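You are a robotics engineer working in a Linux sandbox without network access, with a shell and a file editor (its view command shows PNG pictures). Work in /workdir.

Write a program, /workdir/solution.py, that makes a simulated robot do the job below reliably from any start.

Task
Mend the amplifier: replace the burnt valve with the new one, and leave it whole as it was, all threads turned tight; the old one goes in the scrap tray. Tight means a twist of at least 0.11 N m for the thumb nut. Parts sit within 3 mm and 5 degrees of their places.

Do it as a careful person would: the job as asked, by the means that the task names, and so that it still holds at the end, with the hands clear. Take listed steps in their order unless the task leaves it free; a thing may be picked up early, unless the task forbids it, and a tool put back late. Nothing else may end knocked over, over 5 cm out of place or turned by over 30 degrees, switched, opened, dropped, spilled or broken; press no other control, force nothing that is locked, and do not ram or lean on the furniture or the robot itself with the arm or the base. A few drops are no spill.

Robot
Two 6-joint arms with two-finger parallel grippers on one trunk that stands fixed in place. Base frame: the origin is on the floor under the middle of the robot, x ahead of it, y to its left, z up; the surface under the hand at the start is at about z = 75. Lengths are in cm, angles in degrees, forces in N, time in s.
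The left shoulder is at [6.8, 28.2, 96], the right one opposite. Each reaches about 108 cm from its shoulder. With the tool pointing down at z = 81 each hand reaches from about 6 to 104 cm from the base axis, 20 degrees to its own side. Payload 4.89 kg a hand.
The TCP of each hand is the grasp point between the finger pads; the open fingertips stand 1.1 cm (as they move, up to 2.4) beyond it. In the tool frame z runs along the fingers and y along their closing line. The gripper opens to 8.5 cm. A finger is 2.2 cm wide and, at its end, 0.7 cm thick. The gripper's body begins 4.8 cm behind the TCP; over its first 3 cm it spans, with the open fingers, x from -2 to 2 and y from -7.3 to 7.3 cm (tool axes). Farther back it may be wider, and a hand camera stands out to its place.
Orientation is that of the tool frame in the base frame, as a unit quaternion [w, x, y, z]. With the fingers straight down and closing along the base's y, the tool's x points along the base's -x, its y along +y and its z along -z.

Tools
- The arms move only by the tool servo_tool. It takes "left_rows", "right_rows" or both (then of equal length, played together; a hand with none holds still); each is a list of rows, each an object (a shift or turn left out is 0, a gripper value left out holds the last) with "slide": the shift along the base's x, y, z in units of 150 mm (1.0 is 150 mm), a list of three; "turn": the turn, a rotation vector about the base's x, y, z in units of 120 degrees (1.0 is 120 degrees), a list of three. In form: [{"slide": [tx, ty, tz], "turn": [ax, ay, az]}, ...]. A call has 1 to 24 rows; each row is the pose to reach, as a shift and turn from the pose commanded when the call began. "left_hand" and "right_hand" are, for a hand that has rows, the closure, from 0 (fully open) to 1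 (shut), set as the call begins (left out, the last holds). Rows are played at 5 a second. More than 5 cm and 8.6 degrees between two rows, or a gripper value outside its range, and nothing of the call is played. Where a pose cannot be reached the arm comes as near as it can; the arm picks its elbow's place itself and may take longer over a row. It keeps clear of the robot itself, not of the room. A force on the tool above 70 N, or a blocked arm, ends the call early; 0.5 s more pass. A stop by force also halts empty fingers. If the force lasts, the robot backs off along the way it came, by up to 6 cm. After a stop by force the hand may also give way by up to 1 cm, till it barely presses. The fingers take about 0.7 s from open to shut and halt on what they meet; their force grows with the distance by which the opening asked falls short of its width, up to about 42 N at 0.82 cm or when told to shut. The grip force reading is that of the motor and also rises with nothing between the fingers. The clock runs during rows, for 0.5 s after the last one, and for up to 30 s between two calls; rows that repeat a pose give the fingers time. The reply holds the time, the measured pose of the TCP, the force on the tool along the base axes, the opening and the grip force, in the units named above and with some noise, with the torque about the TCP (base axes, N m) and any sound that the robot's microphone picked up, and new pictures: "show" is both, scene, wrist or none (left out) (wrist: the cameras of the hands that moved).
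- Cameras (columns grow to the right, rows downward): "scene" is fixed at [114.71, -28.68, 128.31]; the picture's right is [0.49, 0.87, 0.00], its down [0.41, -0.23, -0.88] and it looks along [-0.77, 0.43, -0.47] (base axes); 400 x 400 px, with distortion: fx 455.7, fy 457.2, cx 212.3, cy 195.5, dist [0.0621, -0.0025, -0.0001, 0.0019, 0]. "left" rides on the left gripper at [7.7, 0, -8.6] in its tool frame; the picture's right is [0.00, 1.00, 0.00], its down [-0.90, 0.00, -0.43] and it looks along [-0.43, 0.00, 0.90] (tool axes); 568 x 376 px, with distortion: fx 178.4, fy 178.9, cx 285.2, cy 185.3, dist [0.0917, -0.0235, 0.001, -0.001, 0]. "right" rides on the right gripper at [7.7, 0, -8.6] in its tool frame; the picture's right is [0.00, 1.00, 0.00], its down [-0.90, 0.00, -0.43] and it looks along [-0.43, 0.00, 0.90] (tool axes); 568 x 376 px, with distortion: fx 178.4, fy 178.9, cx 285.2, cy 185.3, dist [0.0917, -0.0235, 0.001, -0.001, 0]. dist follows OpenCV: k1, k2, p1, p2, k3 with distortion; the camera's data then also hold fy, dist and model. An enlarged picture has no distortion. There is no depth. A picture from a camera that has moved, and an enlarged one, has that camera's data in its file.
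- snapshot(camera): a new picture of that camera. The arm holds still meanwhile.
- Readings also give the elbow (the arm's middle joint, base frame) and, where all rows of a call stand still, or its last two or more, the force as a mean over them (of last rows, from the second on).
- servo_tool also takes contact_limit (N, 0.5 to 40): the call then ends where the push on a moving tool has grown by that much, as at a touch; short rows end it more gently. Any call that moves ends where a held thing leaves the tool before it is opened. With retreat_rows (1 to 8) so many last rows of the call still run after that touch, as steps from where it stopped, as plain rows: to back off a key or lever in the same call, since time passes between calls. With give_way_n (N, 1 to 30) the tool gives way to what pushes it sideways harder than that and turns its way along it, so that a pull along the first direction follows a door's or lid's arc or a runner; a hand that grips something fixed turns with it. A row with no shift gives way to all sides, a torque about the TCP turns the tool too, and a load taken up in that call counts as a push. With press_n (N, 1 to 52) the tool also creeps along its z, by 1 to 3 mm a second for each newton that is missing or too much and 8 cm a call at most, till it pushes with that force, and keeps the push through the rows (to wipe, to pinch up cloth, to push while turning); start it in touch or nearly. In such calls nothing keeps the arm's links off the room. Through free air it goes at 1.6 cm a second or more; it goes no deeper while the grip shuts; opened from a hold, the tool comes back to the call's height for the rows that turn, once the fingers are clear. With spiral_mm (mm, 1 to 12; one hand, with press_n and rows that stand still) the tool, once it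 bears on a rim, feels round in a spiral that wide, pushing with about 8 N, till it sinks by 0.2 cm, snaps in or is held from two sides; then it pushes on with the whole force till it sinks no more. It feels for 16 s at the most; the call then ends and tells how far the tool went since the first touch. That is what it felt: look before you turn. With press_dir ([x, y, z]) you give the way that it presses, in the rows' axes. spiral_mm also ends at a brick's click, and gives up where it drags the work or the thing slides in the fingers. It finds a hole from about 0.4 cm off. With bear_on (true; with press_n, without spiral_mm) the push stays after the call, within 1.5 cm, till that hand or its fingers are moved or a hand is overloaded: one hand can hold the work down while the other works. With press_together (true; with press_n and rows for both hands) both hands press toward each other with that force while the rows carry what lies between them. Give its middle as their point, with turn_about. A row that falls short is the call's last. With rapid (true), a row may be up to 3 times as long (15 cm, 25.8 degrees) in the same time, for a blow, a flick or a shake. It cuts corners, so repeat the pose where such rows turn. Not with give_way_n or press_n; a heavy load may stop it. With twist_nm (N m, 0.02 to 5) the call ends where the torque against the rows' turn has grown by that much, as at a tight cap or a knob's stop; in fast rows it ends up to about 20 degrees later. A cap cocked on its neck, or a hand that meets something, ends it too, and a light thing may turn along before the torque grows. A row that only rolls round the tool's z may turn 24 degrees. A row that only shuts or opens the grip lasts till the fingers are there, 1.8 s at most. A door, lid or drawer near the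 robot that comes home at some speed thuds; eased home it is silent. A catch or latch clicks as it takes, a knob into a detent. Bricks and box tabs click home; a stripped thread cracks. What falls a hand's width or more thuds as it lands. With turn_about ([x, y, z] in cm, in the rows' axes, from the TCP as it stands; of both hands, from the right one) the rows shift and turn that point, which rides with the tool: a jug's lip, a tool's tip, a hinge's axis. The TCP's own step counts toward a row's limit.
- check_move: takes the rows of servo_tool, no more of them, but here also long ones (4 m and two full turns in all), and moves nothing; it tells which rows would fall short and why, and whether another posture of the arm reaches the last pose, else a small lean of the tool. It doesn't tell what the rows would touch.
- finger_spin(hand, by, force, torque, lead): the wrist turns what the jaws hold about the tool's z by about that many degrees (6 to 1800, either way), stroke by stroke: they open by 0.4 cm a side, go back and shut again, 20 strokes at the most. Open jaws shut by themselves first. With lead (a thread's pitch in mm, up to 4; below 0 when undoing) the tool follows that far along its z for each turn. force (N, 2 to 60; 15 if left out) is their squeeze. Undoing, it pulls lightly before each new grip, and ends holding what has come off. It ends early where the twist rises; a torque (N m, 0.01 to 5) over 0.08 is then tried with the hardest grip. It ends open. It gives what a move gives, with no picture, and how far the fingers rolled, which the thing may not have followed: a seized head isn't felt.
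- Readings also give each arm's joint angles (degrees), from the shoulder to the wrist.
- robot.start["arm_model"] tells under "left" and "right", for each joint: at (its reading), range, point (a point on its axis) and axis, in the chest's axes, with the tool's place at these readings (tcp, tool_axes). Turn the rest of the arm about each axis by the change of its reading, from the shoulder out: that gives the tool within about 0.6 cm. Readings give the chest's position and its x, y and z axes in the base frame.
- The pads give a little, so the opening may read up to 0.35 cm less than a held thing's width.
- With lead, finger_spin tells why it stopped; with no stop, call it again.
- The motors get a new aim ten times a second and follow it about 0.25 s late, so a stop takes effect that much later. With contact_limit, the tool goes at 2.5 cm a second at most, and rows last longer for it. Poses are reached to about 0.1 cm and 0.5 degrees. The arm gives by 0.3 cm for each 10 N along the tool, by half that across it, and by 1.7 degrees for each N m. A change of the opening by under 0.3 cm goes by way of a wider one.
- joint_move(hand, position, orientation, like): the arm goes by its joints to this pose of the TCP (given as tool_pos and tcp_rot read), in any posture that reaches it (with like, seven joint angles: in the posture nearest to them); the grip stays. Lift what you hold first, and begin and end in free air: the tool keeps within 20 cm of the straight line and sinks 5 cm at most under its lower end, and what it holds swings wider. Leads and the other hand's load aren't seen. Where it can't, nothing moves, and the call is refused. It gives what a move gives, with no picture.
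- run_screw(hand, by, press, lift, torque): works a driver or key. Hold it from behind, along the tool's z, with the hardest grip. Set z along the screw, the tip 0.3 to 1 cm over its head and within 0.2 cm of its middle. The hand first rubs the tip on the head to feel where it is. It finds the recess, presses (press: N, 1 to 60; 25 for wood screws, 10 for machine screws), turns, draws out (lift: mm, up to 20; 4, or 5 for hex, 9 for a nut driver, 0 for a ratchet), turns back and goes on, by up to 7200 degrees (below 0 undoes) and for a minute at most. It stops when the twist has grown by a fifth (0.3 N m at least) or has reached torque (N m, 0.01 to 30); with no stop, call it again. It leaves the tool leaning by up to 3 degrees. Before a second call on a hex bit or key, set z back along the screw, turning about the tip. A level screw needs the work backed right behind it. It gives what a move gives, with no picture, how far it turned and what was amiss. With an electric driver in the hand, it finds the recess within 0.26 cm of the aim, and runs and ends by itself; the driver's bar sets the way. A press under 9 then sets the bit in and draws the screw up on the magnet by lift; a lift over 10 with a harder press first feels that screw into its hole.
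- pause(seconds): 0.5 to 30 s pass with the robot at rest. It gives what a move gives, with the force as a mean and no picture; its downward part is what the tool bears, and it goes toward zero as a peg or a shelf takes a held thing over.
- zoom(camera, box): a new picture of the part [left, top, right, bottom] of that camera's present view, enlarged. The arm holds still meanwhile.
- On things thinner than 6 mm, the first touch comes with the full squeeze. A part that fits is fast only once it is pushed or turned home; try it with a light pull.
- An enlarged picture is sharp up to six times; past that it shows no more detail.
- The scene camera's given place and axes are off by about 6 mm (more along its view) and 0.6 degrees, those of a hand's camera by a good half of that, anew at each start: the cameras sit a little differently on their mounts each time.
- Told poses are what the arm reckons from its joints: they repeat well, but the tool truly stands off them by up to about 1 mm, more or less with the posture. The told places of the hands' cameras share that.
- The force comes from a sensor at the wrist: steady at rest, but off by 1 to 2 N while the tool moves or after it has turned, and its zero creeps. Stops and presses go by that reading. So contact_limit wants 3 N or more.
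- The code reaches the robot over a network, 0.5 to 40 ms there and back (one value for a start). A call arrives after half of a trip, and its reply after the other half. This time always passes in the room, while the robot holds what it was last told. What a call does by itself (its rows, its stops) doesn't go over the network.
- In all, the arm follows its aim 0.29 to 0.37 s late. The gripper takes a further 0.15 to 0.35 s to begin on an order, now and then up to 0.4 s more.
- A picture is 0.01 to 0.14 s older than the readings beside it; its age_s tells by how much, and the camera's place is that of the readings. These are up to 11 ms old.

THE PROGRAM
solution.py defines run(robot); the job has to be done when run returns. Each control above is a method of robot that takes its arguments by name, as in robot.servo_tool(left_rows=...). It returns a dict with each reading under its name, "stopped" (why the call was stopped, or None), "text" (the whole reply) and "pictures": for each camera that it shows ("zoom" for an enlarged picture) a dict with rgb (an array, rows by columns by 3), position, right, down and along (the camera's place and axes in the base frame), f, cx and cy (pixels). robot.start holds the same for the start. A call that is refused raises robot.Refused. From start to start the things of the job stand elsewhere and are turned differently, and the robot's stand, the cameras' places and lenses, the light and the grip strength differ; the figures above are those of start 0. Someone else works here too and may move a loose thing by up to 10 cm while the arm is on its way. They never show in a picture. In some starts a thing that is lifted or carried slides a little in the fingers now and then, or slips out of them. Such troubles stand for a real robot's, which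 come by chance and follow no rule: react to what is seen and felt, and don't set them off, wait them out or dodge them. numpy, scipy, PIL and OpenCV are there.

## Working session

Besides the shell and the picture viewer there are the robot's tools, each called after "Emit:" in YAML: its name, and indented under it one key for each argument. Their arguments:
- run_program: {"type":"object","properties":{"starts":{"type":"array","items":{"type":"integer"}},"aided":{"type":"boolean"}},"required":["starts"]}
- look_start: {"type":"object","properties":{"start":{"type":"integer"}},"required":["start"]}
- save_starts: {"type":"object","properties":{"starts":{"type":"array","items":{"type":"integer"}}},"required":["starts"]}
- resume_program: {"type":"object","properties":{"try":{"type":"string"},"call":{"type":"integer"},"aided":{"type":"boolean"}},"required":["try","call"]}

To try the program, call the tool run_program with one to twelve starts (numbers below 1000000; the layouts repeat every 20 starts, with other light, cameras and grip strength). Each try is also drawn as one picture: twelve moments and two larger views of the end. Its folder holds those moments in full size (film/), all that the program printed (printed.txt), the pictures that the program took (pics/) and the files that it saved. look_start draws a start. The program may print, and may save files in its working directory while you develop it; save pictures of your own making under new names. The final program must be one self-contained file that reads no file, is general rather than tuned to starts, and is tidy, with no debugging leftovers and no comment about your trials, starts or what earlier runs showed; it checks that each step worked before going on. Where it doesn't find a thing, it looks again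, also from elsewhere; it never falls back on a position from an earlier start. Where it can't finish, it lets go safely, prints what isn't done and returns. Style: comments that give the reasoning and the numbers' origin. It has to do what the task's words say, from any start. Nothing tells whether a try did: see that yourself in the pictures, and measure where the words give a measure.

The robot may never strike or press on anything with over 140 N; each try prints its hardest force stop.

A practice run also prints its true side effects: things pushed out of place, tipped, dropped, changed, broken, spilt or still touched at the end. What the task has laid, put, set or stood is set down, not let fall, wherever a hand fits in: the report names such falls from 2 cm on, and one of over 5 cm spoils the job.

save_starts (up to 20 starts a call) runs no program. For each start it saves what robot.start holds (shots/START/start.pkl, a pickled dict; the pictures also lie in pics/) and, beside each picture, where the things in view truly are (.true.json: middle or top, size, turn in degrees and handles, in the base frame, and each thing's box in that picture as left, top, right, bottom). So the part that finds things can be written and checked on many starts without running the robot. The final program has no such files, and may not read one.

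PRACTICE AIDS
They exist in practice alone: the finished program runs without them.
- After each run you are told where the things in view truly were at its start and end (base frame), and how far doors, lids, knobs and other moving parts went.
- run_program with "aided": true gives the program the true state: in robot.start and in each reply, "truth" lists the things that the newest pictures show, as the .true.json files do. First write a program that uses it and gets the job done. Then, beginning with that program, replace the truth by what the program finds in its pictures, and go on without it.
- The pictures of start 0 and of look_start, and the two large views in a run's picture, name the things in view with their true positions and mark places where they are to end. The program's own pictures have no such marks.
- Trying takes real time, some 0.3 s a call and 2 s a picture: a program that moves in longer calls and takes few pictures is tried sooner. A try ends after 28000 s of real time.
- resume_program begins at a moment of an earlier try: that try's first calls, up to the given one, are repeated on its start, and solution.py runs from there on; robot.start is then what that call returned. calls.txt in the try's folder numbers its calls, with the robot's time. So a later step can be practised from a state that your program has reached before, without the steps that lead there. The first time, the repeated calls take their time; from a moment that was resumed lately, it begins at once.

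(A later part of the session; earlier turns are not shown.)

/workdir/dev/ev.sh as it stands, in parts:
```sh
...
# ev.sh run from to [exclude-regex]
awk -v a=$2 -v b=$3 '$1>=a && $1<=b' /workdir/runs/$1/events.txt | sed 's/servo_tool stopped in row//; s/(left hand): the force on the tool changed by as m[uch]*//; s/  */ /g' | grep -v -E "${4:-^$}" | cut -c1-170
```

Emit:
run_program:
  starts: [52,53,54,55,56,57,58,59,51,60,65,66]
  aided: true

```text
start 52: the program ran to its end; ended at 1564 s after 502 calls; force stops 0; side effects: none; picture: runs/031_start52/film.png
truly, at the start (base frame, cm): valve guard middle [61.0, 3.0, 87.2], turned -90.0 degrees; new valve middle [74.4, 10.7, 77.8], turned -113.0 degrees; power valve middle [61.0, 7.4, 83.1], turned -90.0 degrees; power valve middle [61.0, -1.4, 83.1], turned -90.0 degrees; screening can middle [61.0, 3.0, 82.7], turned -90.0 degrees; thumb nut middle [61.0, 11.5, 88.7], turned -90.0 degrees; thumb nut middle [61.0, -5.5, 88.7], turned -90.0 degrees; burnt valve middle [61.0, 3.0, 82.2], turned -90.0 degrees; scrap top [65.0, -17.0, 75.4], turned -90.0 degrees; drive middle [81.8, 34.0, 80.8], turned -90.0 degrees; valve holder middle [65.0, 20.0, 76.2], turned -90.0 degrees; drive middle [86.0, 34.0, 80.8], turned -90.0 degrees; scrap tray middle [65.0, -17.0, 76.4], turned -90.0 degrees; marker middle [75.8, 24.8, 75.7], turned -86.0 degrees; copy button middle [82.5, 46.2, 80.5], slid to -0.0 (shut 0.0, open 0.2); charger switch middle [80.7, 18.6, 78.0], turned to -12.0 degrees (shut -12.0, open 12.0)
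truly, at the end (base frame, cm): valve guard middle [60.9, 3.0, 87.2], turned -90.0 degrees; new valve middle [61.0, 3.0, 82.2], turned 166.0 degrees; power valve middle [61.0, 7.4, 83.1], turned -90.0 degrees; power valve middle [61.0, -1.4, 83.1], turned -90.0 degrees; screening can middle [61.0, 3.0, 82.7], turned -90.0 degrees; thumb nut middle [61.0, 11.5, 88.7], turned -40.0 degrees; thumb nut middle [61.0, -5.5, 88.7], turned -73.0 degrees; burnt valve middle [64.6, -17.0, 76.5], turned 106.0 degrees; scrap top [65.0, -17.0, 75.4], turned -90.0 degrees; valve holder middle [65.1, 20.0, 76.2], turned -90.0 degrees
truly, parts that move: copy button slides from 0 (shut) to 2 (open) mm: -0 at the start, -0 to -0 on the way, -0 at the end; charger switch turns from -12 (shut) to 12 (open) degrees: -12 at the start, -12 to -12 on the way, -12 at the end; second spring contact slides from 0 (shut) to 4 (open) mm: -0 at the start, -0 to -0 on the way, -0 at the end; first spring contact slides from 0 (shut) to 4 (open) mm: -0 at the start, -0 to -0 on the way, -0 at the end; dock switch turns from -12 (shut) to 12 (open) degrees: -12 at the start, -12 to -12 on the way, -12 at the end
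the left nut slipped out of the fingers; trying again
The left nut has borne a twist of 0.23 N m.
The right nut has borne a twist of 0.24 N m.
The amplifier is mended.

start 53: the program ran to its end; ended at 1545 s after 518 calls; force stops 0; side effects: none; picture: runs/031_start53/film.png
truly, at the start (base frame, cm): valve guard middle [66.0, 13.0, 87.2], turned -90.0 degrees; new valve middle [80.0, 21.1, 77.8], turned -67.0 degrees; power valve middle [66.0, 17.4, 83.1], turned -90.0 degrees; power valve middle [66.0, 8.6, 83.1], turned -90.0 degrees; screening can middle [66.0, 13.0, 82.7], turned -90.0 degrees; thumb nut middle [66.0, 21.5, 88.7], turned -90.0 degrees; thumb nut middle [66.0, 4.5, 88.7], turned -90.0 degrees; burnt valve middle [66.0, 13.0, 82.2], turned -90.0 degrees; scrap top [70.0, -7.0, 75.4], turned -90.0 degrees; scrap tray middle [70.0, -7.0, 76.4], turned -90.0 degrees; guitar pick middle [81.9, -6.9, 75.1], turned -90.0 degrees; guitar pick middle [86.3, -11.5, 75.1], turned -40.0 degrees; tin lid middle [85.0, 1.0, 77.8], turned -90.0 degrees; valve holder middle [70.0, 30.0, 76.2], turned -90.0 degrees; amplifier middle [69.0, 13.0, 81.9], turned -90.0 degrees; pick tin middle [85.0, 1.0, 76.5], turned -90.0 degrees
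truly, at the end (base frame, cm): valve guard middle [66.0, 13.0, 87.2], turned -90.0 degrees; new valve middle [65.9, 12.9, 82.2], turned -152.0 degrees; power valve middle [65.9, 17.4, 83.1], turned -90.0 degrees; power valve middle [66.0, 8.6, 83.1], turned -90.0 degrees; screening can middle [66.0, 13.0, 82.7], turned -78.0 degrees; thumb nut middle [65.9, 21.5, 88.7], turned -63.0 degrees; thumb nut middle [66.0, 4.5, 88.7], turned 47.0 degrees; burnt valve middle [69.5, -7.1, 76.5], turned -75.0 degrees; scrap top [70.0, -7.0, 75.4], turned -90.0 degrees
truly, parts that move: charger switch turns from -12 (shut) to 12 (open) degrees: -12 at the start, -12 to -12 on the way, -12 at the end; second spring contact slides from 0 (shut) to 4 (open) mm: -0 at the start, -0 to -0 on the way, -0 at the end; first spring contact slides from 0 (shut) to 4 (open) mm: -0 at the start, -0 to -0 on the way, -0 at the end; copy button slides from 0 (shut) to 2 (open) mm: -0 at the start, -0 to -0 on the way, -0 at the end
the left nut slipped out of the fingers; trying again
the left nut is not where it was; trying again
The left nut has borne a twist of 0.25 N m.
The right nut has borne a twist of 0.25 N m.
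The amplifier is mended.

start 54: the program ran to its end; ended at 1740 s after 542 calls; force stops 0; side effects: none; picture: runs/031_start54/film.png
truly, at the start (base frame, cm): valve guard middle [66.0, 13.0, 87.2], turned -90.0 degrees; new valve middle [75.9, 32.8, 77.8], turned -170.0 degrees; power valve middle [66.0, 17.4, 83.1], turned -90.0 degrees; power valve middle [66.0, 8.6, 83.1], turned -90.0 degrees; screening can middle [66.0, 13.0, 82.7], turned -90.0 degrees; thumb nut middle [66.0, 21.5, 88.7], turned -90.0 degrees; thumb nut middle [66.0, 4.5, 88.7], turned -90.0 degrees; burnt valve middle [66.0, 13.0, 82.2], turned -90.0 degrees; scrap top [66.9, -5.3, 75.4], turned -130.0 degrees; valve holder middle [70.0, 30.0, 76.2], turned -90.0 degrees; scrap tray middle [66.9, -5.3, 76.4], turned -130.0 degrees; amplifier middle [69.0, 13.0, 81.9], turned -90.0 degrees; marker middle [80.8, 34.8, 75.7], turned -86.0 degrees
truly, at the end (base frame, cm): valve guard middle [66.0, 13.0, 87.2], turned -90.0 degrees; new valve middle [65.9, 13.1, 82.2], turned -163.0 degrees; power valve middle [66.0, 17.4, 83.1], turned -90.0 degrees; power valve middle [66.0, 8.6, 83.1], turned -90.0 degrees; screening can middle [66.0, 13.0, 82.7], turned -89.0 degrees; thumb nut middle [66.0, 21.5, 88.7], turned -27.0 degrees; thumb nut middle [66.0, 4.5, 88.7], turned -103.0 degrees; burnt valve middle [66.6, -5.5, 76.5], turned -60.0 degrees; scrap top [66.9, -5.3, 75.4], turned -130.0 degrees
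truly, parts that move: charger switch turns from -12 (shut) to 12 (open) degrees: -12 at the start, -12 to -12 on the way, -12 at the end; second spring contact slides from 0 (shut) to 4 (open) mm: -0 at the start, -0 to -0 on the way, -0 at the end; first spring contact slides from 0 (shut) to 4 (open) mm: -0 at the start, -0 to -0 on the way, -0 at the end; copy button slides from 0 (shut) to 2 (open) mm: -0 at the start, -0 to -0 on the way, -0 at the end; dock switch turns from -12 (shut) to 12 (open) degrees: -12 at the start, -12 to -12 on the way, -12 at the end
the left nut slipped out of the fingers; trying again
The left nut has borne a twist of 0.21 N m.
The right nut has borne a twist of 0.21 N m.
The amplifier is mended.

start 55: the program ran to its end; ended at 1335 s after 526 calls; force stops 0; side effects: none; picture: runs/031_start55/film.png
truly, at the start (base frame, cm): valve guard middle [81.0, 3.0, 87.2], turned -90.0 degrees; new valve middle [73.0, 16.4, 77.8], turned -166.0 degrees; power valve middle [81.0, 7.4, 83.1], turned -90.0 degrees; power valve middle [81.0, -1.4, 83.1], turned -90.0 degrees; screening can middle [81.0, 3.0, 82.7], turned -90.0 degrees; thumb nut middle [81.0, 11.5, 88.7], turned -90.0 degrees; thumb nut middle [81.0, -5.5, 88.7], turned -90.0 degrees; burnt valve middle [81.0, 3.0, 82.2], turned -90.0 degrees; scrap top [85.0, -17.0, 75.4], turned -90.0 degrees
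truly, at the end (base frame, cm): valve guard middle [81.5, 2.9, 87.9], turned -95.0 degrees; new valve middle [81.0, 3.0, 82.2], turned -163.0 degrees; power valve middle [81.0, 7.4, 83.1], turned -90.0 degrees; power valve middle [81.0, -1.4, 83.1], turned -90.0 degrees; screening can middle [81.0, 3.0, 82.7], turned -84.0 degrees; thumb nut middle [76.1, 24.4, 75.7], turned -45.0 degrees; thumb nut middle [83.6, 30.4, 75.7], turned -36.0 degrees; burnt valve middle [84.9, -16.9, 76.5], turned -75.0 degrees; scrap top [85.0, -17.0, 75.4], turned -90.0 degrees
truly, parts that move: charger switch turns from -12 (shut) to 12 (open) degrees: -12 at the start, -12 to -12 on the way, -12 at the end; second spring contact slides from 0 (shut) to 4 (open) mm: -0 at the start, -0 to -0 on the way, -0 at the end; first spring contact slides from 0 (shut) to 4 (open) mm: -0 at the start, -0 to -0 on the way, -0 at the end; dock switch turns from -12 (shut) to 12 (open) degrees: -12 at the start, -12 to -12 on the way, -12 at the end
the guard slipped out of the fingers; trying again
the amplifier is not where it was; trying again
the amplifier is not where it was; trying again
the amplifier is not where it was; trying again
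the amplifier is not where it was; trying again
the amplifier is not where it was; trying again
the amplifier is not where it was; trying again
the amplifier is not where it was; trying again
the amplifier is not where it was; trying again
the amplifier is not where it was; trying again
Stopped: too many setbacks. Not done: put the guard back; screw the left nut tight; screw the right nut tight; take the hand away.

start 56: the program ran to its end; ended at 1513 s after 467 calls; force stops 0; side effects: none; picture: runs/031_start56/film.png
truly, at the start (base frame, cm): valve guard middle [76.0, 3.0, 87.2], turned -90.0 degrees; new valve middle [68.5, 16.2, 77.8], turned -95.0 degrees; power valve middle [76.0, 7.4, 83.1], turned -90.0 degrees; power valve middle [76.0, -1.4, 83.1], turned -90.0 degrees; screening can middle [76.0, 3.0, 82.7], turned -90.0 degrees; thumb nut middle [76.0, 11.5, 88.7], turned -90.0 degrees; thumb nut middle [76.0, -5.5, 88.7], turned -90.0 degrees; burnt valve middle [76.0, 3.0, 82.2], turned -90.0 degrees; scrap top [80.0, -17.0, 75.4], turned -90.0 degrees; scrap tray middle [80.0, -17.0, 76.4], turned -90.0 degrees; amplifier middle [79.0, 3.0, 81.9], turned -90.0 degrees; valve holder middle [80.0, 20.0, 76.2], turned -90.0 degrees
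truly, at the end (base frame, cm): valve guard middle [76.0, 3.0, 87.2], turned -90.0 degrees; new valve middle [75.9, 2.9, 82.2], turned -87.0 degrees; power valve middle [76.0, 7.4, 83.1], turned -90.0 degrees; power valve middle [76.0, -1.4, 83.1], turned -90.0 degrees; screening can middle [76.0, 3.0, 82.7], turned 90.0 degrees; thumb nut middle [76.0, 11.5, 88.7], turned -65.0 degrees; thumb nut middle [76.0, -5.5, 88.7], turned -76.0 degrees; burnt valve middle [79.7, -17.2, 76.5], turned 105.0 degrees; scrap top [80.0, -17.0, 75.4], turned -90.0 degrees
truly, parts that move: charger switch turns from -12 (shut) to 12 (open) degrees: -12 at the start, -12 to -12 on the way, -12 at the end; second spring contact slides from 0 (shut) to 4 (open) mm: -0 at the start, -0 to -0 on the way, -0 at the end; first spring contact slides from 0 (shut) to 4 (open) mm: -0 at the start, -0 to -0 on the way, -0 at the end; copy button slides from 0 (shut) to 2 (open) mm: -0 at the start, -0 to -0 on the way, -0 at the end; dock switch turns from -12 (shut) to 12 (open) degrees: -12 at the start, -12 to -12 on the way, -12 at the end
the guard is not where it was; trying again
The left nut has borne a twist of 0.23 N m.
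The right nut has borne a twist of 0.25 N m.
The amplifier is mended.

start 57: the program ran to its end; ended at 1587 s after 499 calls; force stops 0; side effects: none; picture: runs/031_start57/film.png
truly, at the start (base frame, cm): valve guard middle [61.0, 8.0, 87.2], turned -90.0 degrees; new valve middle [52.5, 0.7, 77.8], turned 147.0 degrees; power valve middle [61.0, 12.4, 83.1], turned -90.0 degrees; power valve middle [61.0, 3.6, 83.1], turned -90.0 degrees; screening can middle [61.0, 8.0, 82.7], turned -90.0 degrees; thumb nut middle [61.0, 16.5, 88.7], turned -90.0 degrees; thumb nut middle [61.0, -0.5, 88.7], turned -90.0 degrees; burnt valve middle [61.0, 8.0, 82.2], turned -90.0 degrees; scrap top [65.0, -12.0, 75.4], turned -90.0 degrees; valve holder middle [65.0, 25.0, 76.2], turned -90.0 degrees; amplifier middle [64.0, 8.0, 81.9], turned -90.0 degrees; marker middle [75.8, 29.9, 75.7], turned -86.0 degrees; scrap tray middle [65.0, -12.0, 76.4], turned -90.0 degrees; charger switch middle [80.7, 23.6, 78.0], turned to -12.0 degrees (shut -12.0, open 12.0); drive middle [81.8, 39.0, 80.8], turned -90.0 degrees
truly, at the end (base frame, cm): valve guard middle [61.0, 8.0, 87.2], turned -90.0 degrees; new valve middle [61.0, 8.0, 82.2], turned 144.0 degrees; power valve middle [61.0, 12.4, 83.1], turned -90.0 degrees; power valve middle [61.0, 3.6, 83.1], turned -90.0 degrees; screening can middle [61.0, 8.0, 82.7], turned -90.0 degrees; thumb nut middle [61.0, 16.5, 88.7], turned -59.0 degrees; thumb nut middle [61.0, -0.5, 88.7], turned -71.0 degrees; burnt valve middle [64.8, -12.0, 76.5], turned -75.0 degrees; scrap top [65.0, -12.0, 75.4], turned -90.0 degrees; valve holder middle [65.0, 25.0, 76.2], turned -90.0 degrees
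truly, parts that move: charger switch turns from -12 (shut) to 12 (open) degrees: -12 at the start, -12 to -12 on the way, -12 at the end; second spring contact slides from 0 (shut) to 4 (open) mm: -0 at the start, -0 to -0 on the way, -0 at the end; first spring contact slides from 0 (shut) to 4 (open) mm: -0 at the start, -0 to -0 on the way, -0 at the end; copy button slides from 0 (shut) to 2 (open) mm: -0 at the start, -0 to -0 on the way, -0 at the end; dock switch turns from -12 (shut) to 12 (open) degrees: -12 at the start, -12 to -12 on the way, -12 at the end
The left nut has borne a twist of 0.27 N m.
The right nut has borne a twist of 0.23 N m.
The amplifier is mended.

start 58: the program ran to its end; ended at 1596 s after 521 calls; force stops 0; side effects: none; picture: runs/031_start58/film.png
truly, at the start (base frame, cm): valve guard middle [71.0, 3.0, 87.2], turned -90.0 degrees; new valve middle [69.2, 16.4, 77.8], turned 33.0 degrees; power valve middle [71.0, 7.4, 83.1], turned -90.0 degrees; power valve middle [71.0, -1.4, 83.1], turned -90.0 degrees; screening can middle [71.0, 3.0, 82.7], turned -90.0 degrees; thumb nut middle [71.0, 11.5, 88.7], turned -90.0 degrees; thumb nut middle [71.0, -5.5, 88.7], turned -90.0 degrees; burnt valve middle [71.0, 3.0, 82.2], turned -90.0 degrees; scrap top [75.0, -17.0, 75.4], turned -90.0 degrees; scrap tray middle [75.0, -17.0, 76.4], turned -90.0 degrees
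truly, at the end (base frame, cm): valve guard middle [71.0, 3.1, 87.2], turned -90.0 degrees; new valve middle [71.0, 3.0, 82.2], turned 35.0 degrees; power valve middle [71.0, 7.4, 83.1], turned -90.0 degrees; power valve middle [71.0, -1.4, 83.1], turned -90.0 degrees; screening can middle [71.0, 3.0, 82.7], turned -90.0 degrees; thumb nut middle [71.0, 11.5, 88.7], turned -11.0 degrees; thumb nut middle [71.0, -5.5, 88.7], turned -66.0 degrees; burnt valve middle [74.9, -17.6, 76.5], turned 106.0 degrees; scrap top [75.0, -17.0, 75.4], turned -90.0 degrees
truly, parts that move: charger switch turns from -12 (shut) to 12 (open) degrees: -12 at the start, -12 to -12 on the way, -12 at the end; second spring contact slides from 0 (shut) to 4 (open) mm: -0 at the start, -0 to -0 on the way, -0 at the end; first spring contact slides from 0 (shut) to 4 (open) mm: -0 at the start, -0 to -0 on the way, -0 at the end; copy button slides from 0 (shut) to 2 (open) mm: -0 at the start, -0 to -0 on the way, -0 at the end
The left nut has borne a twist of 0.24 N m.
the right nut slipped out of the fingers; trying again
The right nut has borne a twist of 0.22 N m.
The amplifier is mended.

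start 59: the program ran to its end; ended at 1492 s after 433 calls; force stops 0; side effects: none; picture: runs/031_start59/film.png
truly, at the start (base frame, cm): valve guard middle [61.0, 13.0, 87.2], turned -90.0 degrees; new valve middle [58.0, 28.6, 77.8], turned -69.0 degrees; power valve middle [61.0, 17.4, 83.1], turned -90.0 degrees; power valve middle [61.0, 8.6, 83.1], turned -90.0 degrees; screening can middle [61.0, 13.0, 82.7], turned -90.0 degrees; thumb nut middle [61.0, 21.5, 88.7], turned -90.0 degrees; thumb nut middle [61.0, 4.5, 88.7], turned -90.0 degrees; burnt valve middle [61.0, 13.0, 82.2], turned -90.0 degrees; scrap top [65.0, -7.0, 75.4], turned -90.0 degrees; valve holder middle [65.0, 30.0, 76.2], turned -90.0 degrees; amplifier middle [64.0, 13.0, 81.9], turned -90.0 degrees
truly, at the end (base frame, cm): valve guard middle [61.0, 13.0, 87.2], turned -90.0 degrees; new valve middle [61.0, 13.0, 82.2], turned -79.0 degrees; power valve middle [61.0, 17.4, 83.1], turned -90.0 degrees; power valve middle [61.0, 8.6, 83.1], turned -90.0 degrees; screening can middle [61.0, 13.0, 82.7], turned -97.0 degrees; thumb nut middle [61.0, 21.5, 88.7], turned -84.0 degrees; thumb nut middle [61.0, 4.5, 88.7], turned -72.0 degrees; burnt valve middle [64.7, -7.0, 76.5], turned -75.0 degrees; scrap top [65.0, -7.0, 75.4], turned -90.0 degrees; valve holder middle [65.0, 30.0, 76.2], turned -90.0 degrees
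truly, parts that move: charger switch turns from -12 (shut) to 12 (open) degrees: -12 at the start, -12 to -12 on the way, -12 at the end; second spring contact slides from 0 (shut) to 4 (open) mm: -0 at the start, -0 to -0 on the way, -0 at the end; first spring contact slides from 0 (shut) to 4 (open) mm: -0 at the start, -0 to -0 on the way, -0 at the end; copy button slides from 0 (shut) to 2 (open) mm: -0 at the start, -0 to -0 on the way, -0 at the end; dock switch turns from -12 (shut) to 12 (open) degrees: -12 at the start, -12 to -12 on the way, -12 at the end
The left nut has borne a twist of 0.24 N m.
The right nut has borne a twist of 0.22 N m.
The amplifier is mended.

start 51: the program ran to its end; ended at 1562 s after 507 calls; force stops 0; side effects: none; picture: runs/031_start51/film.png
truly, at the start (base frame, cm): valve guard middle [76.0, 13.0, 87.2], turned -90.0 degrees; new valve middle [66.9, 21.4, 77.8], turned 157.0 degrees; power valve middle [76.0, 17.4, 83.1], turned -90.0 degrees; power valve middle [76.0, 8.6, 83.1], turned -90.0 degrees; screening can middle [76.0, 13.0, 82.7], turned -90.0 degrees; thumb nut middle [76.0, 21.5, 88.7], turned -90.0 degrees; thumb nut middle [76.0, 4.5, 88.7], turned -90.0 degrees; burnt valve middle [76.0, 13.0, 82.2], turned -90.0 degrees; scrap top [75.2, -5.0, 75.4], turned -19.0 degrees; valve holder middle [80.0, 30.0, 76.2], turned -90.0 degrees; marker middle [90.8, 34.9, 75.7], turned -86.0 degrees
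truly, at the end (base frame, cm): valve guard middle [76.1, 13.0, 87.2], turned -90.0 degrees; new valve middle [76.0, 12.9, 82.2], turned 162.0 degrees; power valve middle [76.0, 17.4, 83.1], turned -90.0 degrees; power valve middle [76.0, 8.6, 83.1], turned -90.0 degrees; screening can middle [76.0, 13.0, 82.7], turned -91.0 degrees; thumb nut middle [76.0, 21.5, 88.7], turned -59.0 degrees; thumb nut middle [76.0, 4.5, 88.7], turned -90.0 degrees; burnt valve middle [75.2, -5.7, 76.5], turned 121.0 degrees; scrap top [75.2, -5.0, 75.4], turned -19.0 degrees
truly, parts that move: charger switch turns from -12 (shut) to 12 (open) degrees: -12 at the start, -12 to -12 on the way, -12 at the end; second spring contact slides from 0 (shut) to 4 (open) mm: -0 at the start, -0 to -0 on the way, -0 at the end; first spring contact slides from 0 (shut) to 4 (open) mm: -0 at the start, -0 to -0 on the way, -0 at the end; copy button slides from 0 (shut) to 2 (open) mm: -0 at the start, -0 to -0 on the way, -0 at the end; dock switch turns from -12 (shut) to 12 (open) degrees: -12 at the start, -12 to -12 on the way, -12 at the end
the new valve does not sit right; trying again
The left nut has borne a twist of 0.22 N m.
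The right nut has borne a twist of 0.22 N m.
The amplifier is mended.

start 60: the program ran to its end; ended at 1598 s after 493 calls; force stops 0; side effects: none; picture: runs/031_start60/film.png
truly, at the start (base frame, cm): valve guard middle [61.0, 13.0, 87.2], turned -90.0 degrees; new valve middle [58.7, 28.4, 77.8], turned -166.0 degrees; power valve middle [61.0, 17.4, 83.1], turned -90.0 degrees; power valve middle [61.0, 8.6, 83.1], turned -90.0 degrees; screening can middle [61.0, 13.0, 82.7], turned -90.0 degrees; thumb nut middle [61.0, 21.5, 88.7], turned -90.0 degrees; thumb nut middle [61.0, 4.5, 88.7], turned -90.0 degrees; burnt valve middle [61.0, 13.0, 82.2], turned -90.0 degrees; scrap top [65.0, -7.0, 75.4], turned -90.0 degrees; scrap tray middle [65.0, -7.0, 76.4], turned -90.0 degrees; guitar pick middle [76.9, -6.9, 75.1], turned -90.0 degrees; tin lid middle [80.0, 1.0, 77.8], turned -90.0 degrees; guitar pick middle [81.3, -11.5, 75.1], turned -40.0 degrees; pick tin middle [80.0, 1.0, 76.5], turned -90.0 degrees; amplifier middle [64.0, 13.0, 81.9], turned -90.0 degrees; guitar pick middle [85.9, -7.2, 75.1], turned 10.0 degrees
truly, at the end (base frame, cm): valve guard middle [61.0, 13.0, 87.2], turned -90.0 degrees; new valve middle [61.0, 13.0, 82.2], turned -170.0 degrees; power valve middle [61.0, 17.4, 83.1], turned -90.0 degrees; power valve middle [61.0, 8.6, 83.1], turned -90.0 degrees; screening can middle [61.0, 13.0, 82.7], turned -90.0 degrees; thumb nut middle [61.0, 21.5, 88.7], turned -93.0 degrees; thumb nut middle [61.0, 4.5, 88.7], turned -72.0 degrees; burnt valve middle [64.6, -6.4, 76.4], turned -76.0 degrees; scrap top [65.0, -7.0, 75.4], turned -90.0 degrees; valve holder middle [65.0, 30.0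, 76.2], turned -90.0 degrees
truly, parts that move: charger switch turns from -12 (shut) to 12 (open) degrees: -12 at the start, -12 to -12 on the way, -12 at the end; second spring contact slides from 0 (shut) to 4 (open) mm: -0 at the start, -0 to -0 on the way, -0 at the end; first spring contact slides from 0 (shut) to 4 (open) mm: -0 at the start, -0 to -0 on the way, -0 at the end; copy button slides from 0 (shut) to 2 (open) mm: -0 at the start, -0 to -0 on the way, -0 at the end; dock switch turns from -12 (shut) to 12 (open) degrees: -12 at the start, -12 to -12 on the way, -12 at the end
The left nut has borne a twist of 0.20 N m.
The right nut has borne a twist of 0.26 N m.
The amplifier is mended.

start 65: the program ran to its end; ended at 1459 s after 475 calls; force stops 0; side effects: none; picture: runs/031_start65/film.png
truly, at the start (base frame, cm): valve guard middle [66.0, 13.0, 87.2], turned -90.0 degrees; new valve middle [59.6, 0.6, 77.8], turned 40.0 degrees; power valve middle [66.0, 17.4, 83.1], turned -90.0 degrees; power valve middle [66.0, 8.6, 83.1], turned -90.0 degrees; screening can middle [66.0, 13.0, 82.7], turned -90.0 degrees; thumb nut middle [66.0, 21.5, 88.7], turned -90.0 degrees; thumb nut middle [66.0, 4.5, 88.7], turned -90.0 degrees; burnt valve middle [66.0, 13.0, 82.2], turned -90.0 degrees; scrap top [70.0, -7.0, 75.4], turned -90.0 degrees; scrap tray middle [70.0, -7.0, 76.4], turned -90.0 degrees; amplifier middle [69.0, 13.0, 81.9], turned -90.0 degrees; valve holder middle [70.0, 30.0, 76.2], turned -90.0 degrees
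truly, at the end (base frame, cm): valve guard middle [66.0, 13.1, 87.2], turned -90.0 degrees; new valve middle [65.9, 13.0, 82.2], turned 45.0 degrees; power valve middle [66.0, 17.4, 83.1], turned -90.0 degrees; power valve middle [66.0, 8.6, 83.1], turned -90.0 degrees; screening can middle [66.0, 13.0, 82.7], turned -90.0 degrees; thumb nut middle [65.9, 21.5, 88.7], turned -70.0 degrees; thumb nut middle [66.0, 4.5, 88.7], turned -60.0 degrees; burnt valve middle [69.7, -7.1, 76.5], turned 105.0 degrees; scrap top [70.0, -7.0, 75.4], turned -90.0 degrees
truly, parts that move: charger switch turns from -12 (shut) to 12 (open) degrees: -12 at the start, -12 to -12 on the way, -12 at the end; second spring contact slides from 0 (shut) to 4 (open) mm: -0 at the start, -0 to -0 on the way, -0 at the end; first spring contact slides from 0 (shut) to 4 (open) mm: -0 at the start, -0 to -0 on the way, -0 at the end; copy button slides from 0 (shut) to 2 (open) mm: -0 at the start, -0 to -0 on the way, -0 at the end; dock switch turns from -12 (shut) to 12 (open) degrees: -12 at the start, -12 to -12 on the way, -12 at the end
The left nut has borne a twist of 0.28 N m.
The right nut has borne a twist of 0.20 N m.
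The amplifier is mended.

start 66: the program ran to its end; ended at 1522 s after 452 calls; force stops 0; side effects: none; picture: runs/031_start66/film.png
truly, at the start (base frame, cm): valve guard middle [76.0, 18.0, 87.2], turned -90.0 degrees; new valve middle [84.8, 34.7, 77.8], turned -50.0 degrees; power valve middle [76.0, 22.4, 83.1], turned -90.0 degrees; power valve middle [76.0, 13.6, 83.1], turned -90.0 degrees; screening can middle [76.0, 18.0, 82.7], turned -90.0 degrees; thumb nut middle [76.0, 26.5, 88.7], turned -90.0 degrees; thumb nut middle [76.0, 9.5, 88.7], turned -90.0 degrees; burnt valve middle [76.0, 18.0, 82.2], turned -90.0 degrees; scrap top [74.9, -0.4, 75.4], turned 135.0 degrees; scrap tray middle [74.9, -0.4, 76.4], turned 135.0 degrees
truly, at the end (base frame, cm): valve guard middle [76.1, 18.0, 87.2], turned -90.0 degrees; new valve middle [76.0, 18.1, 82.2], turned -136.0 degrees; power valve middle [76.0, 22.4, 83.1], turned -90.0 degrees; power valve middle [76.0, 13.6, 83.1], turned -90.0 degrees; screening can middle [76.0, 18.0, 82.7], turned -90.0 degrees; thumb nut middle [76.0, 26.5, 88.7], turned -56.0 degrees; thumb nut middle [76.0, 9.5, 88.7], turned -96.0 degrees; burnt valve middle [75.0, -1.2, 76.5], turned 121.0 degrees; scrap top [74.9, -0.4, 75.4], turned 135.0 degrees
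truly, parts that move: second spring contact slides from 0 (shut) to 4 (open) mm: -0 at the start, -0 to -0 on the way, -0 at the end; charger switch turns from -12 (shut) to 12 (open) degrees: -12 at the start, -12 to -12 on the way, -12 at the end; first spring contact slides from 0 (shut) to 4 (open) mm: -0 at the start, -0 to -0 on the way, -0 at the end; copy button slides from 0 (shut) to 2 (open) mm: -0 at the start, -0 to -0 on the way, -0 at the end; dock switch turns from -12 (shut) to 12 (open) degrees: -12 at the start, -12 to -12 on the way, -12 at the end
The left nut has borne a twist of 0.24 N m.
The right nut has borne a twist of 0.21 N m.
The amplifier is mended.
```

```bash
cd /workdir; show(){ L=$(grep -n "$2" runs/031_start$1/events.txt | head -1 | cut -d: -f1); echo "== $1"; tail -n +$((L-$3)) runs/031_start$1/events.txt | head -$4 | sed 's/servo_tool stopped in row//; s/(left hand): the force on the tool changed by as m[uch]*//; s/  */ /g' | cut -c1-170; }; show 55 RAISED 12 45; show 51 RAISED 32 70
```

```text
== 55
 291 946.4 glance guard
 292 946.4 fit [76.11 44.06 75.10 y-0.3 t0.0] 0.97
 292 946.4 = [76.11 44.06 75.10 y-0.3 t0.0] ERR guard [0.11 0.06 0.15] tilt 0.0/0
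 294 949.7 glance guard
 295 949.7 fit [76.07 44.05 75.10 y-0.3 t0.0] 0.90
 295 949.7 = [76.07 44.05 75.10 y-0.3 t0.0] ERR guard [0.07 0.05 0.15] tilt 0.0/0
 298 953.3 check_hold 
 299 953.3 fit [-0.03 0.01 2.42 y89.8 t179.7] 0.87
 299 953.3 = held [-0.03 0.01 2.42 y89.8 t179.7] slant -0.1 ERR guard [0.11 0.09 0.13] tilt 0.2/0
 299 953.3 best guard 
 299 953.3 = [81.11 3.03 89.02 y89.6 t179.7]
 299 953.3 carry [81.11 3.03 89.02 y89.6 t179.7]
 303 983.0 carry RAISED the guard slipped out of the fingers
 303 983.0 seat RAISED the guard slipped out of the fingers
 303 983.0 withdraw 
 305 985.6 seat guard 1.20 
 305 985.6 line_up guard
 305 985.6 best guard 
 305 985.6 = [81.11 2.99 89.00 y89.8 t180.0]
 305 985.6 sight [ 0. 8.5 12.5] [81.11 2.99 89.00 y89.8 t180.0] 6 6.00 0
 307 987.3 fit [80.78 11.63 75.10 y-0.2 t0.0] 0.22
 307 987.3 sight RAISED the amplifier is not where it was
 307 987.3 line_up RAISED the amplifier is not where it was
 307 987.3 seat RAISED the amplifier is not where it was
 307 987.3 withdraw 
 308 988.7 inspect amplifier [81.11 2.99 75.10 y-0.2 t0.0]
 317 1000.2 fit [81.03 3.05 75.16 y0.0 t0.5] 0.41
 317 1000.2 fit [81.03 3.05 75.15 y-0.0 t0.3] 0.41
 317 1000.2 fit [81.04 3.05 75.15 y-0.1 t0.0] 0.41
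 317 1000.2 = True [81.04 3.05 75.10 y-0.1 t0.0] ERR amplifier [0.04 0.05 0.15] tilt 0.0/0
 317 1000.2 seat guard 1.20 
 317 1000.2 line_up guard
 317 1000.2 best guard 
 317 1000.2 = [81.04 3.05 89.00 y89.9 t180.0]
 317 1000.2 sight [ 0. 8.5 12.5] [81.04 3.05 89.00 y89.9 t180.0] 6 6.00 0
 320 1008.2 fit [80.78 11.63 75.10 y-0.1 t0.0] 0.24
 320 1008.2 sight RAISED the amplifier is not where it was
 320 1008.2 line_up RAISED the amplifier is not where it was
 320 1008.2 seat RAISED the amplifier is not where it was
 320 1008.2 withdraw 
 321 1009.6 inspect amplifier [81.04 3.05 75.10 y-0.1 t0.0]
 330 1021.1 fit [81.07 3.05 75.10 y-0.1 t0.7] 0.40
 330 1021.1 fit [81.07 3.05 75.10 y-0.1 t0.8] 0.40
 330 1021.1 fit [81.04 3.05 75.12 y-0.1 t0.0] 0.40
 330 1021.1 = True [81.04 3.05 75.10 y-0.1 t0.0] ERR amplifier [0.04 0.05 0.15] tilt 0.0/0
== 51
 206 752.0 sight [ 0. 8.5 12.5] [76.02 12.97 84.66 y90.1 t180.0] 6 6.00 0
 209 757.7 fit [76.07 21.47 75.01 y0.1 t0.0] 0.61
 209 757.7 = [0.06 0. 0. ]
 209 757.7 sight [ 0. -8.5 12.5] [76.02 12.97 84.66 y90.1 t180.0] 6 6.00 0
 211 760.1 fit [76.03 4.50 75.01 y0.1 t0.0] 0.69
 211 760.1 = [0. 0.03 0. ]
 211 760.1 take new valve
 211 760.1 best new valve 
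 211 760.1 = [66.91 21.34 80.43 y91.5 t180.0]
 213 767.7 glance new valve
 214 767.7 fit [66.94 21.37 75.08 y1.5 t0.0] 0.87
 214 767.7 = [66.94 21.37 75.08 y1.5 t0.0] ERR new valve [ 0.04 -0.03 0.13] tilt 0.0/0
 216 771.2 glance new valve
 217 771.2 fit [66.94 21.37 75.08 y1.5 t0.0] 0.83
 217 771.2 = [66.94 21.37 75.08 y1.5 t0.0] ERR new valve [ 0.04 -0.03 0.13] tilt 0.0/0
 220 775.1 check_hold 
 221 775.1 fit [-0.00 -0.01 5.32 y89.9 t179.7] 0.79
 221 775.1 = held [-0.00 -0.01 5.32 y89.9 t179.7] slant 0.1 ERR new valve [ 0.02 -0.03 0.12] tilt 0.1/0
 221 775.1 best new valve 
 221 775.1 = [76.04 12.98 84.63 y89.8 t179.7]
 221 775.1 carry [76.04 12.98 84.63 y89.8 t179.7]
 225 787.9 check_hold 
 226 787.9 fit [-0.00 -0.00 5.32 y89.9 t179.7] 0.70
 226 787.9 = held [-0.00 -0.00 5.32 y89.9 t179.7] slant 0.1 ERR new valve [0.08 0.03 0.18] tilt 0.1/0
 231 794.4 ! 5 [] pos [76.04, 12.98, 85.31] F [0.0, 0.2, -0.7] T 0.0 w 2.08
 232 805.0 ! 2 (left hand): it sank and bears again, or is held from ['heard: snap'] pos [75.74, 12.65, 84.67] F [-0.1, 1.1, 0.8] T 0.01 w 2.05
 233 806.4 confirm new valve
 234 808.2 inspect new valve [76.05 12.99 79.31 y-0.1 t0.0]
 242 818.4 fit [76.02 12.92 79.21 y-3.1 t0.8] 0.27
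 242 818.4 fit [76.03 12.98 79.46 y-1.4 t5.6] 0.61
 242 818.4 fit [76.03 12.98 79.47 y0.4 t5.6] 0.60
 242 818.4 = True [76.03 12.98 79.47 y0.4 t5.6] ERR new valve [-0.02 -0.05 0.1 ] tilt 5.6/6
 242 818.4 confirm RAISED the new valve does not sit right
 242 818.4 withdraw 
 243 820.3 seat new valve 0.50 
 243 820.3 line_up new valve
 243 820.3 best new valve 
 243 820.3 = [76.05 12.99 84.66 y89.9 t180.0]
 243 820.3 sight [ 0. 8.5 12.5] [76.05 12.99 84.66 y89.9 t180.0] 6 6.00 0
 246 825.5 fit [76.01 21.50 75.01 y-0.1 t0.0] 0.65
 246 825.5 = [-0.06 0.01 0. ]
 246 825.5 sight [ 0. -8.5 12.5] [76.05 12.99 84.66 y89.9 t180.0] 6 6.00 0
 248 828.0 fit [76.04 4.50 75.01 y-0.1 t0.0] 0.66
 248 828.0 = [0.01 0.01 0. ]
 248 828.0 take new valve
 248 828.0 best new valve 
 248 828.0 = [75.84 12.69 84.80 y90.4 t180.0]
 250 833.4 glance new valve
 251 833.4 fit [76.05 12.98 79.47 y0.4 t5.6] 0.65
 251 833.4 = [76.05 12.98 79.47 y0.4 t5.6] ERR new valve [-0. -0.05 0.1 ] tilt 5.6/6
 253 836.9 glance new valve
 254 836.9 fit [76.07 13.04 79.47 y0.4 t5.6] 0.47
 254 836.9 = [76.07 13.04 79.47 y0.4 t5.6] ERR new valve [0.01 0. 0.1 ] tilt 5.6/6
 257 840.2 ! servo_tool ['heard: pop'] pos [75.92, 12.72, 86.33] F [-0.3, -0.5, -1.6] T 0.0 w 2.08
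 257 840.2 check_hold 
 258 840.2 fit [0.35 0.18 5.21 y90.1 t174.0] 0.47
 258 840.2 fit [0.22 0.17 5.47 y90.1 t173.5] 0.54
 258 840.2 = held [0.35 0.18 5.21 y90.1 t174.0] slant -5.0 ERR new valve [0.07 0. 0.12] tilt 5.6/5
 258 840.2 best new valve 
 258 840.2 = [76.15 13.10 84.53 y90.2 t174.0]
 258 840.2 carry [76.15 13.10 84.53 y90.2 t174.0]
 260 843.6 check_hold 
 261 843.6 fit [0.35 0.14 5.23 y90.1 t174.0] 0.49
 261 843.6 fit [0.20 0.16 5.55 y90.1 t173.2] 0.52
 261 843.6 = held [0.35 0.14 5.23 y90.1 t174.0] slant -5.0 ERR new valve [-0. 0.01 0.16] tilt 0.3/2
 266 850.2 ! 5 [] pos [76.2, 13.07, 85.24] F [0.2, 0.0, 0.1] T 0.0 w 2.08
 267 859.4 ! 2 (left hand): it sank and bears again, or is held from ['heard: snap'] pos [76.2, 12.91, 84.68] F [-0.5, 0.1, 1.4] T 0.01 w 2.05
 268 860.6 confirm new valve
 269 862.4 inspect new valve [76.02 13.00 79.31 y0.1 t0.0]
 277 872.5 fit [76.03 12.91 79.43 y1.3 t0.9] 0.35
```

```bash
cd /workdir; for s in 56 53 59; do echo == $s; awk '/STEP 4/,/STEP 5/' runs/031_start$s/events.txt | grep -v " fit \|best\|! \|STEP" | sed 's/  */ /g' | cut -c1-120;  awk '/STEP 7/,/STEP 8/' runs/031_start$s/events.txt | sed -n '/take can/,/! /p' | grep -v " fit \|best" | sed 's/  */ /g' | cut -c1-120; done
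```

```text
== 56
 170 682.5 take can
 170 682.5 = [75.91 2.97 86.22 y105.0 t180.0]
 173 692.2 glance can
 174 692.2 = [75.96 2.93 79.22 y0.0 t0.0] ERR can [-0.04 -0.07 0.03] tilt 0.0/0
 176 695.9 glance can
 177 695.9 = [75.95 2.92 79.22 y0.0 t0.0] ERR can [-0.05 -0.08 0.03] tilt 0.0/0
 180 699.4 check_hold 
 181 699.4 = held [0.02 -0.04 7.03 y105.2 t179.8] slant -0.0 ERR can [ 0. -0.04 0.01] tilt 0.1/0
 181 699.4 park can
 181 699.4 = [69.48 34.95 82.06 y105.0 t180.0]
 181 699.4 carry [69.48 34.95 82.06 y105.0 t180.0]
 187 725.9 set_down [69.48 34.95 82.06 y105.0 t180.0]
 285 906.3 take can
 285 906.3 = [69.45 34.96 82.02 y89.8 t180.0]
 288 917.7 glance can
 289 917.7 = [69.46 35.02 75.02 y-0.2 t0.2] ERR can [-0.03 -0.08 0.03] tilt 0.2/0
 291 921.4 glance can
 292 921.4 = [69.46 35.01 75.02 y-0.2 t0.2] ERR can [-0.03 -0.09 0.03] tilt 0.2/0
 295 925.3 check_hold 
 296 925.3 = held [0.02 -0.06 7.03 y90.1 t179.8] slant -0.1 ERR can [-0.1 -0.13 0. ] tilt 0.0/0
 296 925.3 = [75.87 3.00 86.25 y-89.9 t179.8]
 296 925.3 carry [75.87 3.00 86.25 y-89.9 t179.8]
 301 952.4 check_hold 
 302 952.4 = held [0.02 -0.05 7.04 y90.1 t179.8] slant -0.1 ERR can [-0.08 0.11 0.01] tilt 0.2/1
 306 959.8 ! servo_tool stopped in row 6 (left hand): the force on the tool changed by as much [] pos [75.9, 3.0, 87.05]
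== 53
 221 736.4 take can
 221 736.4 = [65.95 12.97 86.17 y89.9 t180.0]
 223 742.5 glance can
 224 742.5 = [65.97 12.96 79.17 y-0.1 t0.0] ERR can [-0.03 -0.04 -0.02] tilt 0.0/0
 226 746.0 glance can
 227 746.0 = [65.95 12.93 79.17 y-0.1 t0.0] ERR can [-0.05 -0.07 -0.02] tilt 0.0/0
 230 749.6 check_hold 
 231 749.6 = held [0.04 -0.02 7.10 y89.8 t179.9] slant 0.1 ERR can [-0.06 -0.05 -0.05] tilt 0.0/0
 231 749.6 park can
 231 749.6 = [74.47 44.92 82.08 y90.0 t179.9]
 231 749.6 carry [74.47 44.92 82.08 y90.0 t179.9]
 237 776.5 set_down [74.47 44.92 82.08 y90.0 t179.9]
 337 955.9 take can
 337 955.9 = [74.45 44.97 81.98 y90.2 t180.0]
 339 965.0 glance can
 340 965.0 = [74.44 45.03 74.98 y0.2 t0.1] ERR can [-0.06 0.03 -0.01] tilt 0.1/0
 342 968.5 glance can
 343 968.5 = [74.41 45.00 74.98 y0.2 t0.1] ERR can [-0.09 0. -0.01] tilt 0.1/0
 346 972.1 check_hold 
 347 972.1 = held [0.07 -0.03 7.02 y90.1 t179.7] slant -0.3 ERR can [-0.08 -0.06 0.02] tilt 0.1/0
 347 972.1 = [66.00 12.93 86.19 y90.1 t179.7]
 347 972.1 carry [66.00 12.93 86.19 y90.1 t179.7]
 352 996.1 check_hold 
 353 996.1 = held [0.07 -0.03 7.02 y90.1 t179.7] slant -0.3 ERR can [ 0.01 -0.02 0.03] tilt 0.1/0
 360 1008.8 ! servo_tool stopped in row 15 (left hand): the force on the tool changed by as muc ['heard: snap'] pos [65.
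== 59
 141 665.8 take can
 141 665.8 = [61.01 13.01 86.20 y90.0 t180.0]
 143 672.4 glance can
 144 672.4 = [61.03 12.98 79.20 y-0.0 t0.0] ERR can [ 0.03 -0.02 0.01] tilt 0.0/0
 146 676.0 glance can
 147 676.0 = [61.04 12.97 79.20 y-0.0 t0.0] ERR can [ 0.04 -0.03 0.01] tilt 0.0/0
 150 679.8 check_hold 
 151 679.8 = held [-0.03 0.06 7.01 y90.1 t179.9] slant -0.1 ERR can [ 0.08 -0.01 -0.02] tilt 0.0/0
 151 679.8 park can
 151 679.8 = [55.95 46.55 82.01 y90.0 t179.9]
 151 679.8 carry [55.95 46.55 82.01 y90.0 t179.9]
 156 707.8 set_down [55.95 46.55 82.01 y90.0 t179.9]
 256 885.6 take can
 256 885.6 = [56.02 46.51 82.00 y89.9 t180.0]
 258 894.7 glance can
 259 894.7 = [55.98 46.58 75.00 y-0.1 t0.1] ERR can [ 0.09 -0.02 0.01] tilt 0.1/0
 261 898.3 glance can
 262 898.3 = [55.97 46.57 75.00 y-0.1 t0.1] ERR can [ 0.08 -0.03 0.01] tilt 0.1/0
 265 902.8 check_hold 
 266 902.8 = held [-0.02 0.06 6.92 y90.3 t179.8] slant -0.2 ERR can [ 0.09 -0.01 0.02] tilt 0.1/0
 266 902.8 = [60.97 13.04 86.11 y90.2 t179.8]
 266 902.8 carry [60.97 13.04 86.11 y90.2 t179.8]
 269 927.1 check_hold 
 270 927.1 = held [-0.02 0.06 6.92 y90.3 t179.8] slant -0.2 ERR can [0.05 0.04 0.07] tilt 0.1/0
 277 938.8 ! servo_tool stopped in row 8 (left hand): the force on the tool changed by as much [] pos [60.95, 13.07, 86.
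```

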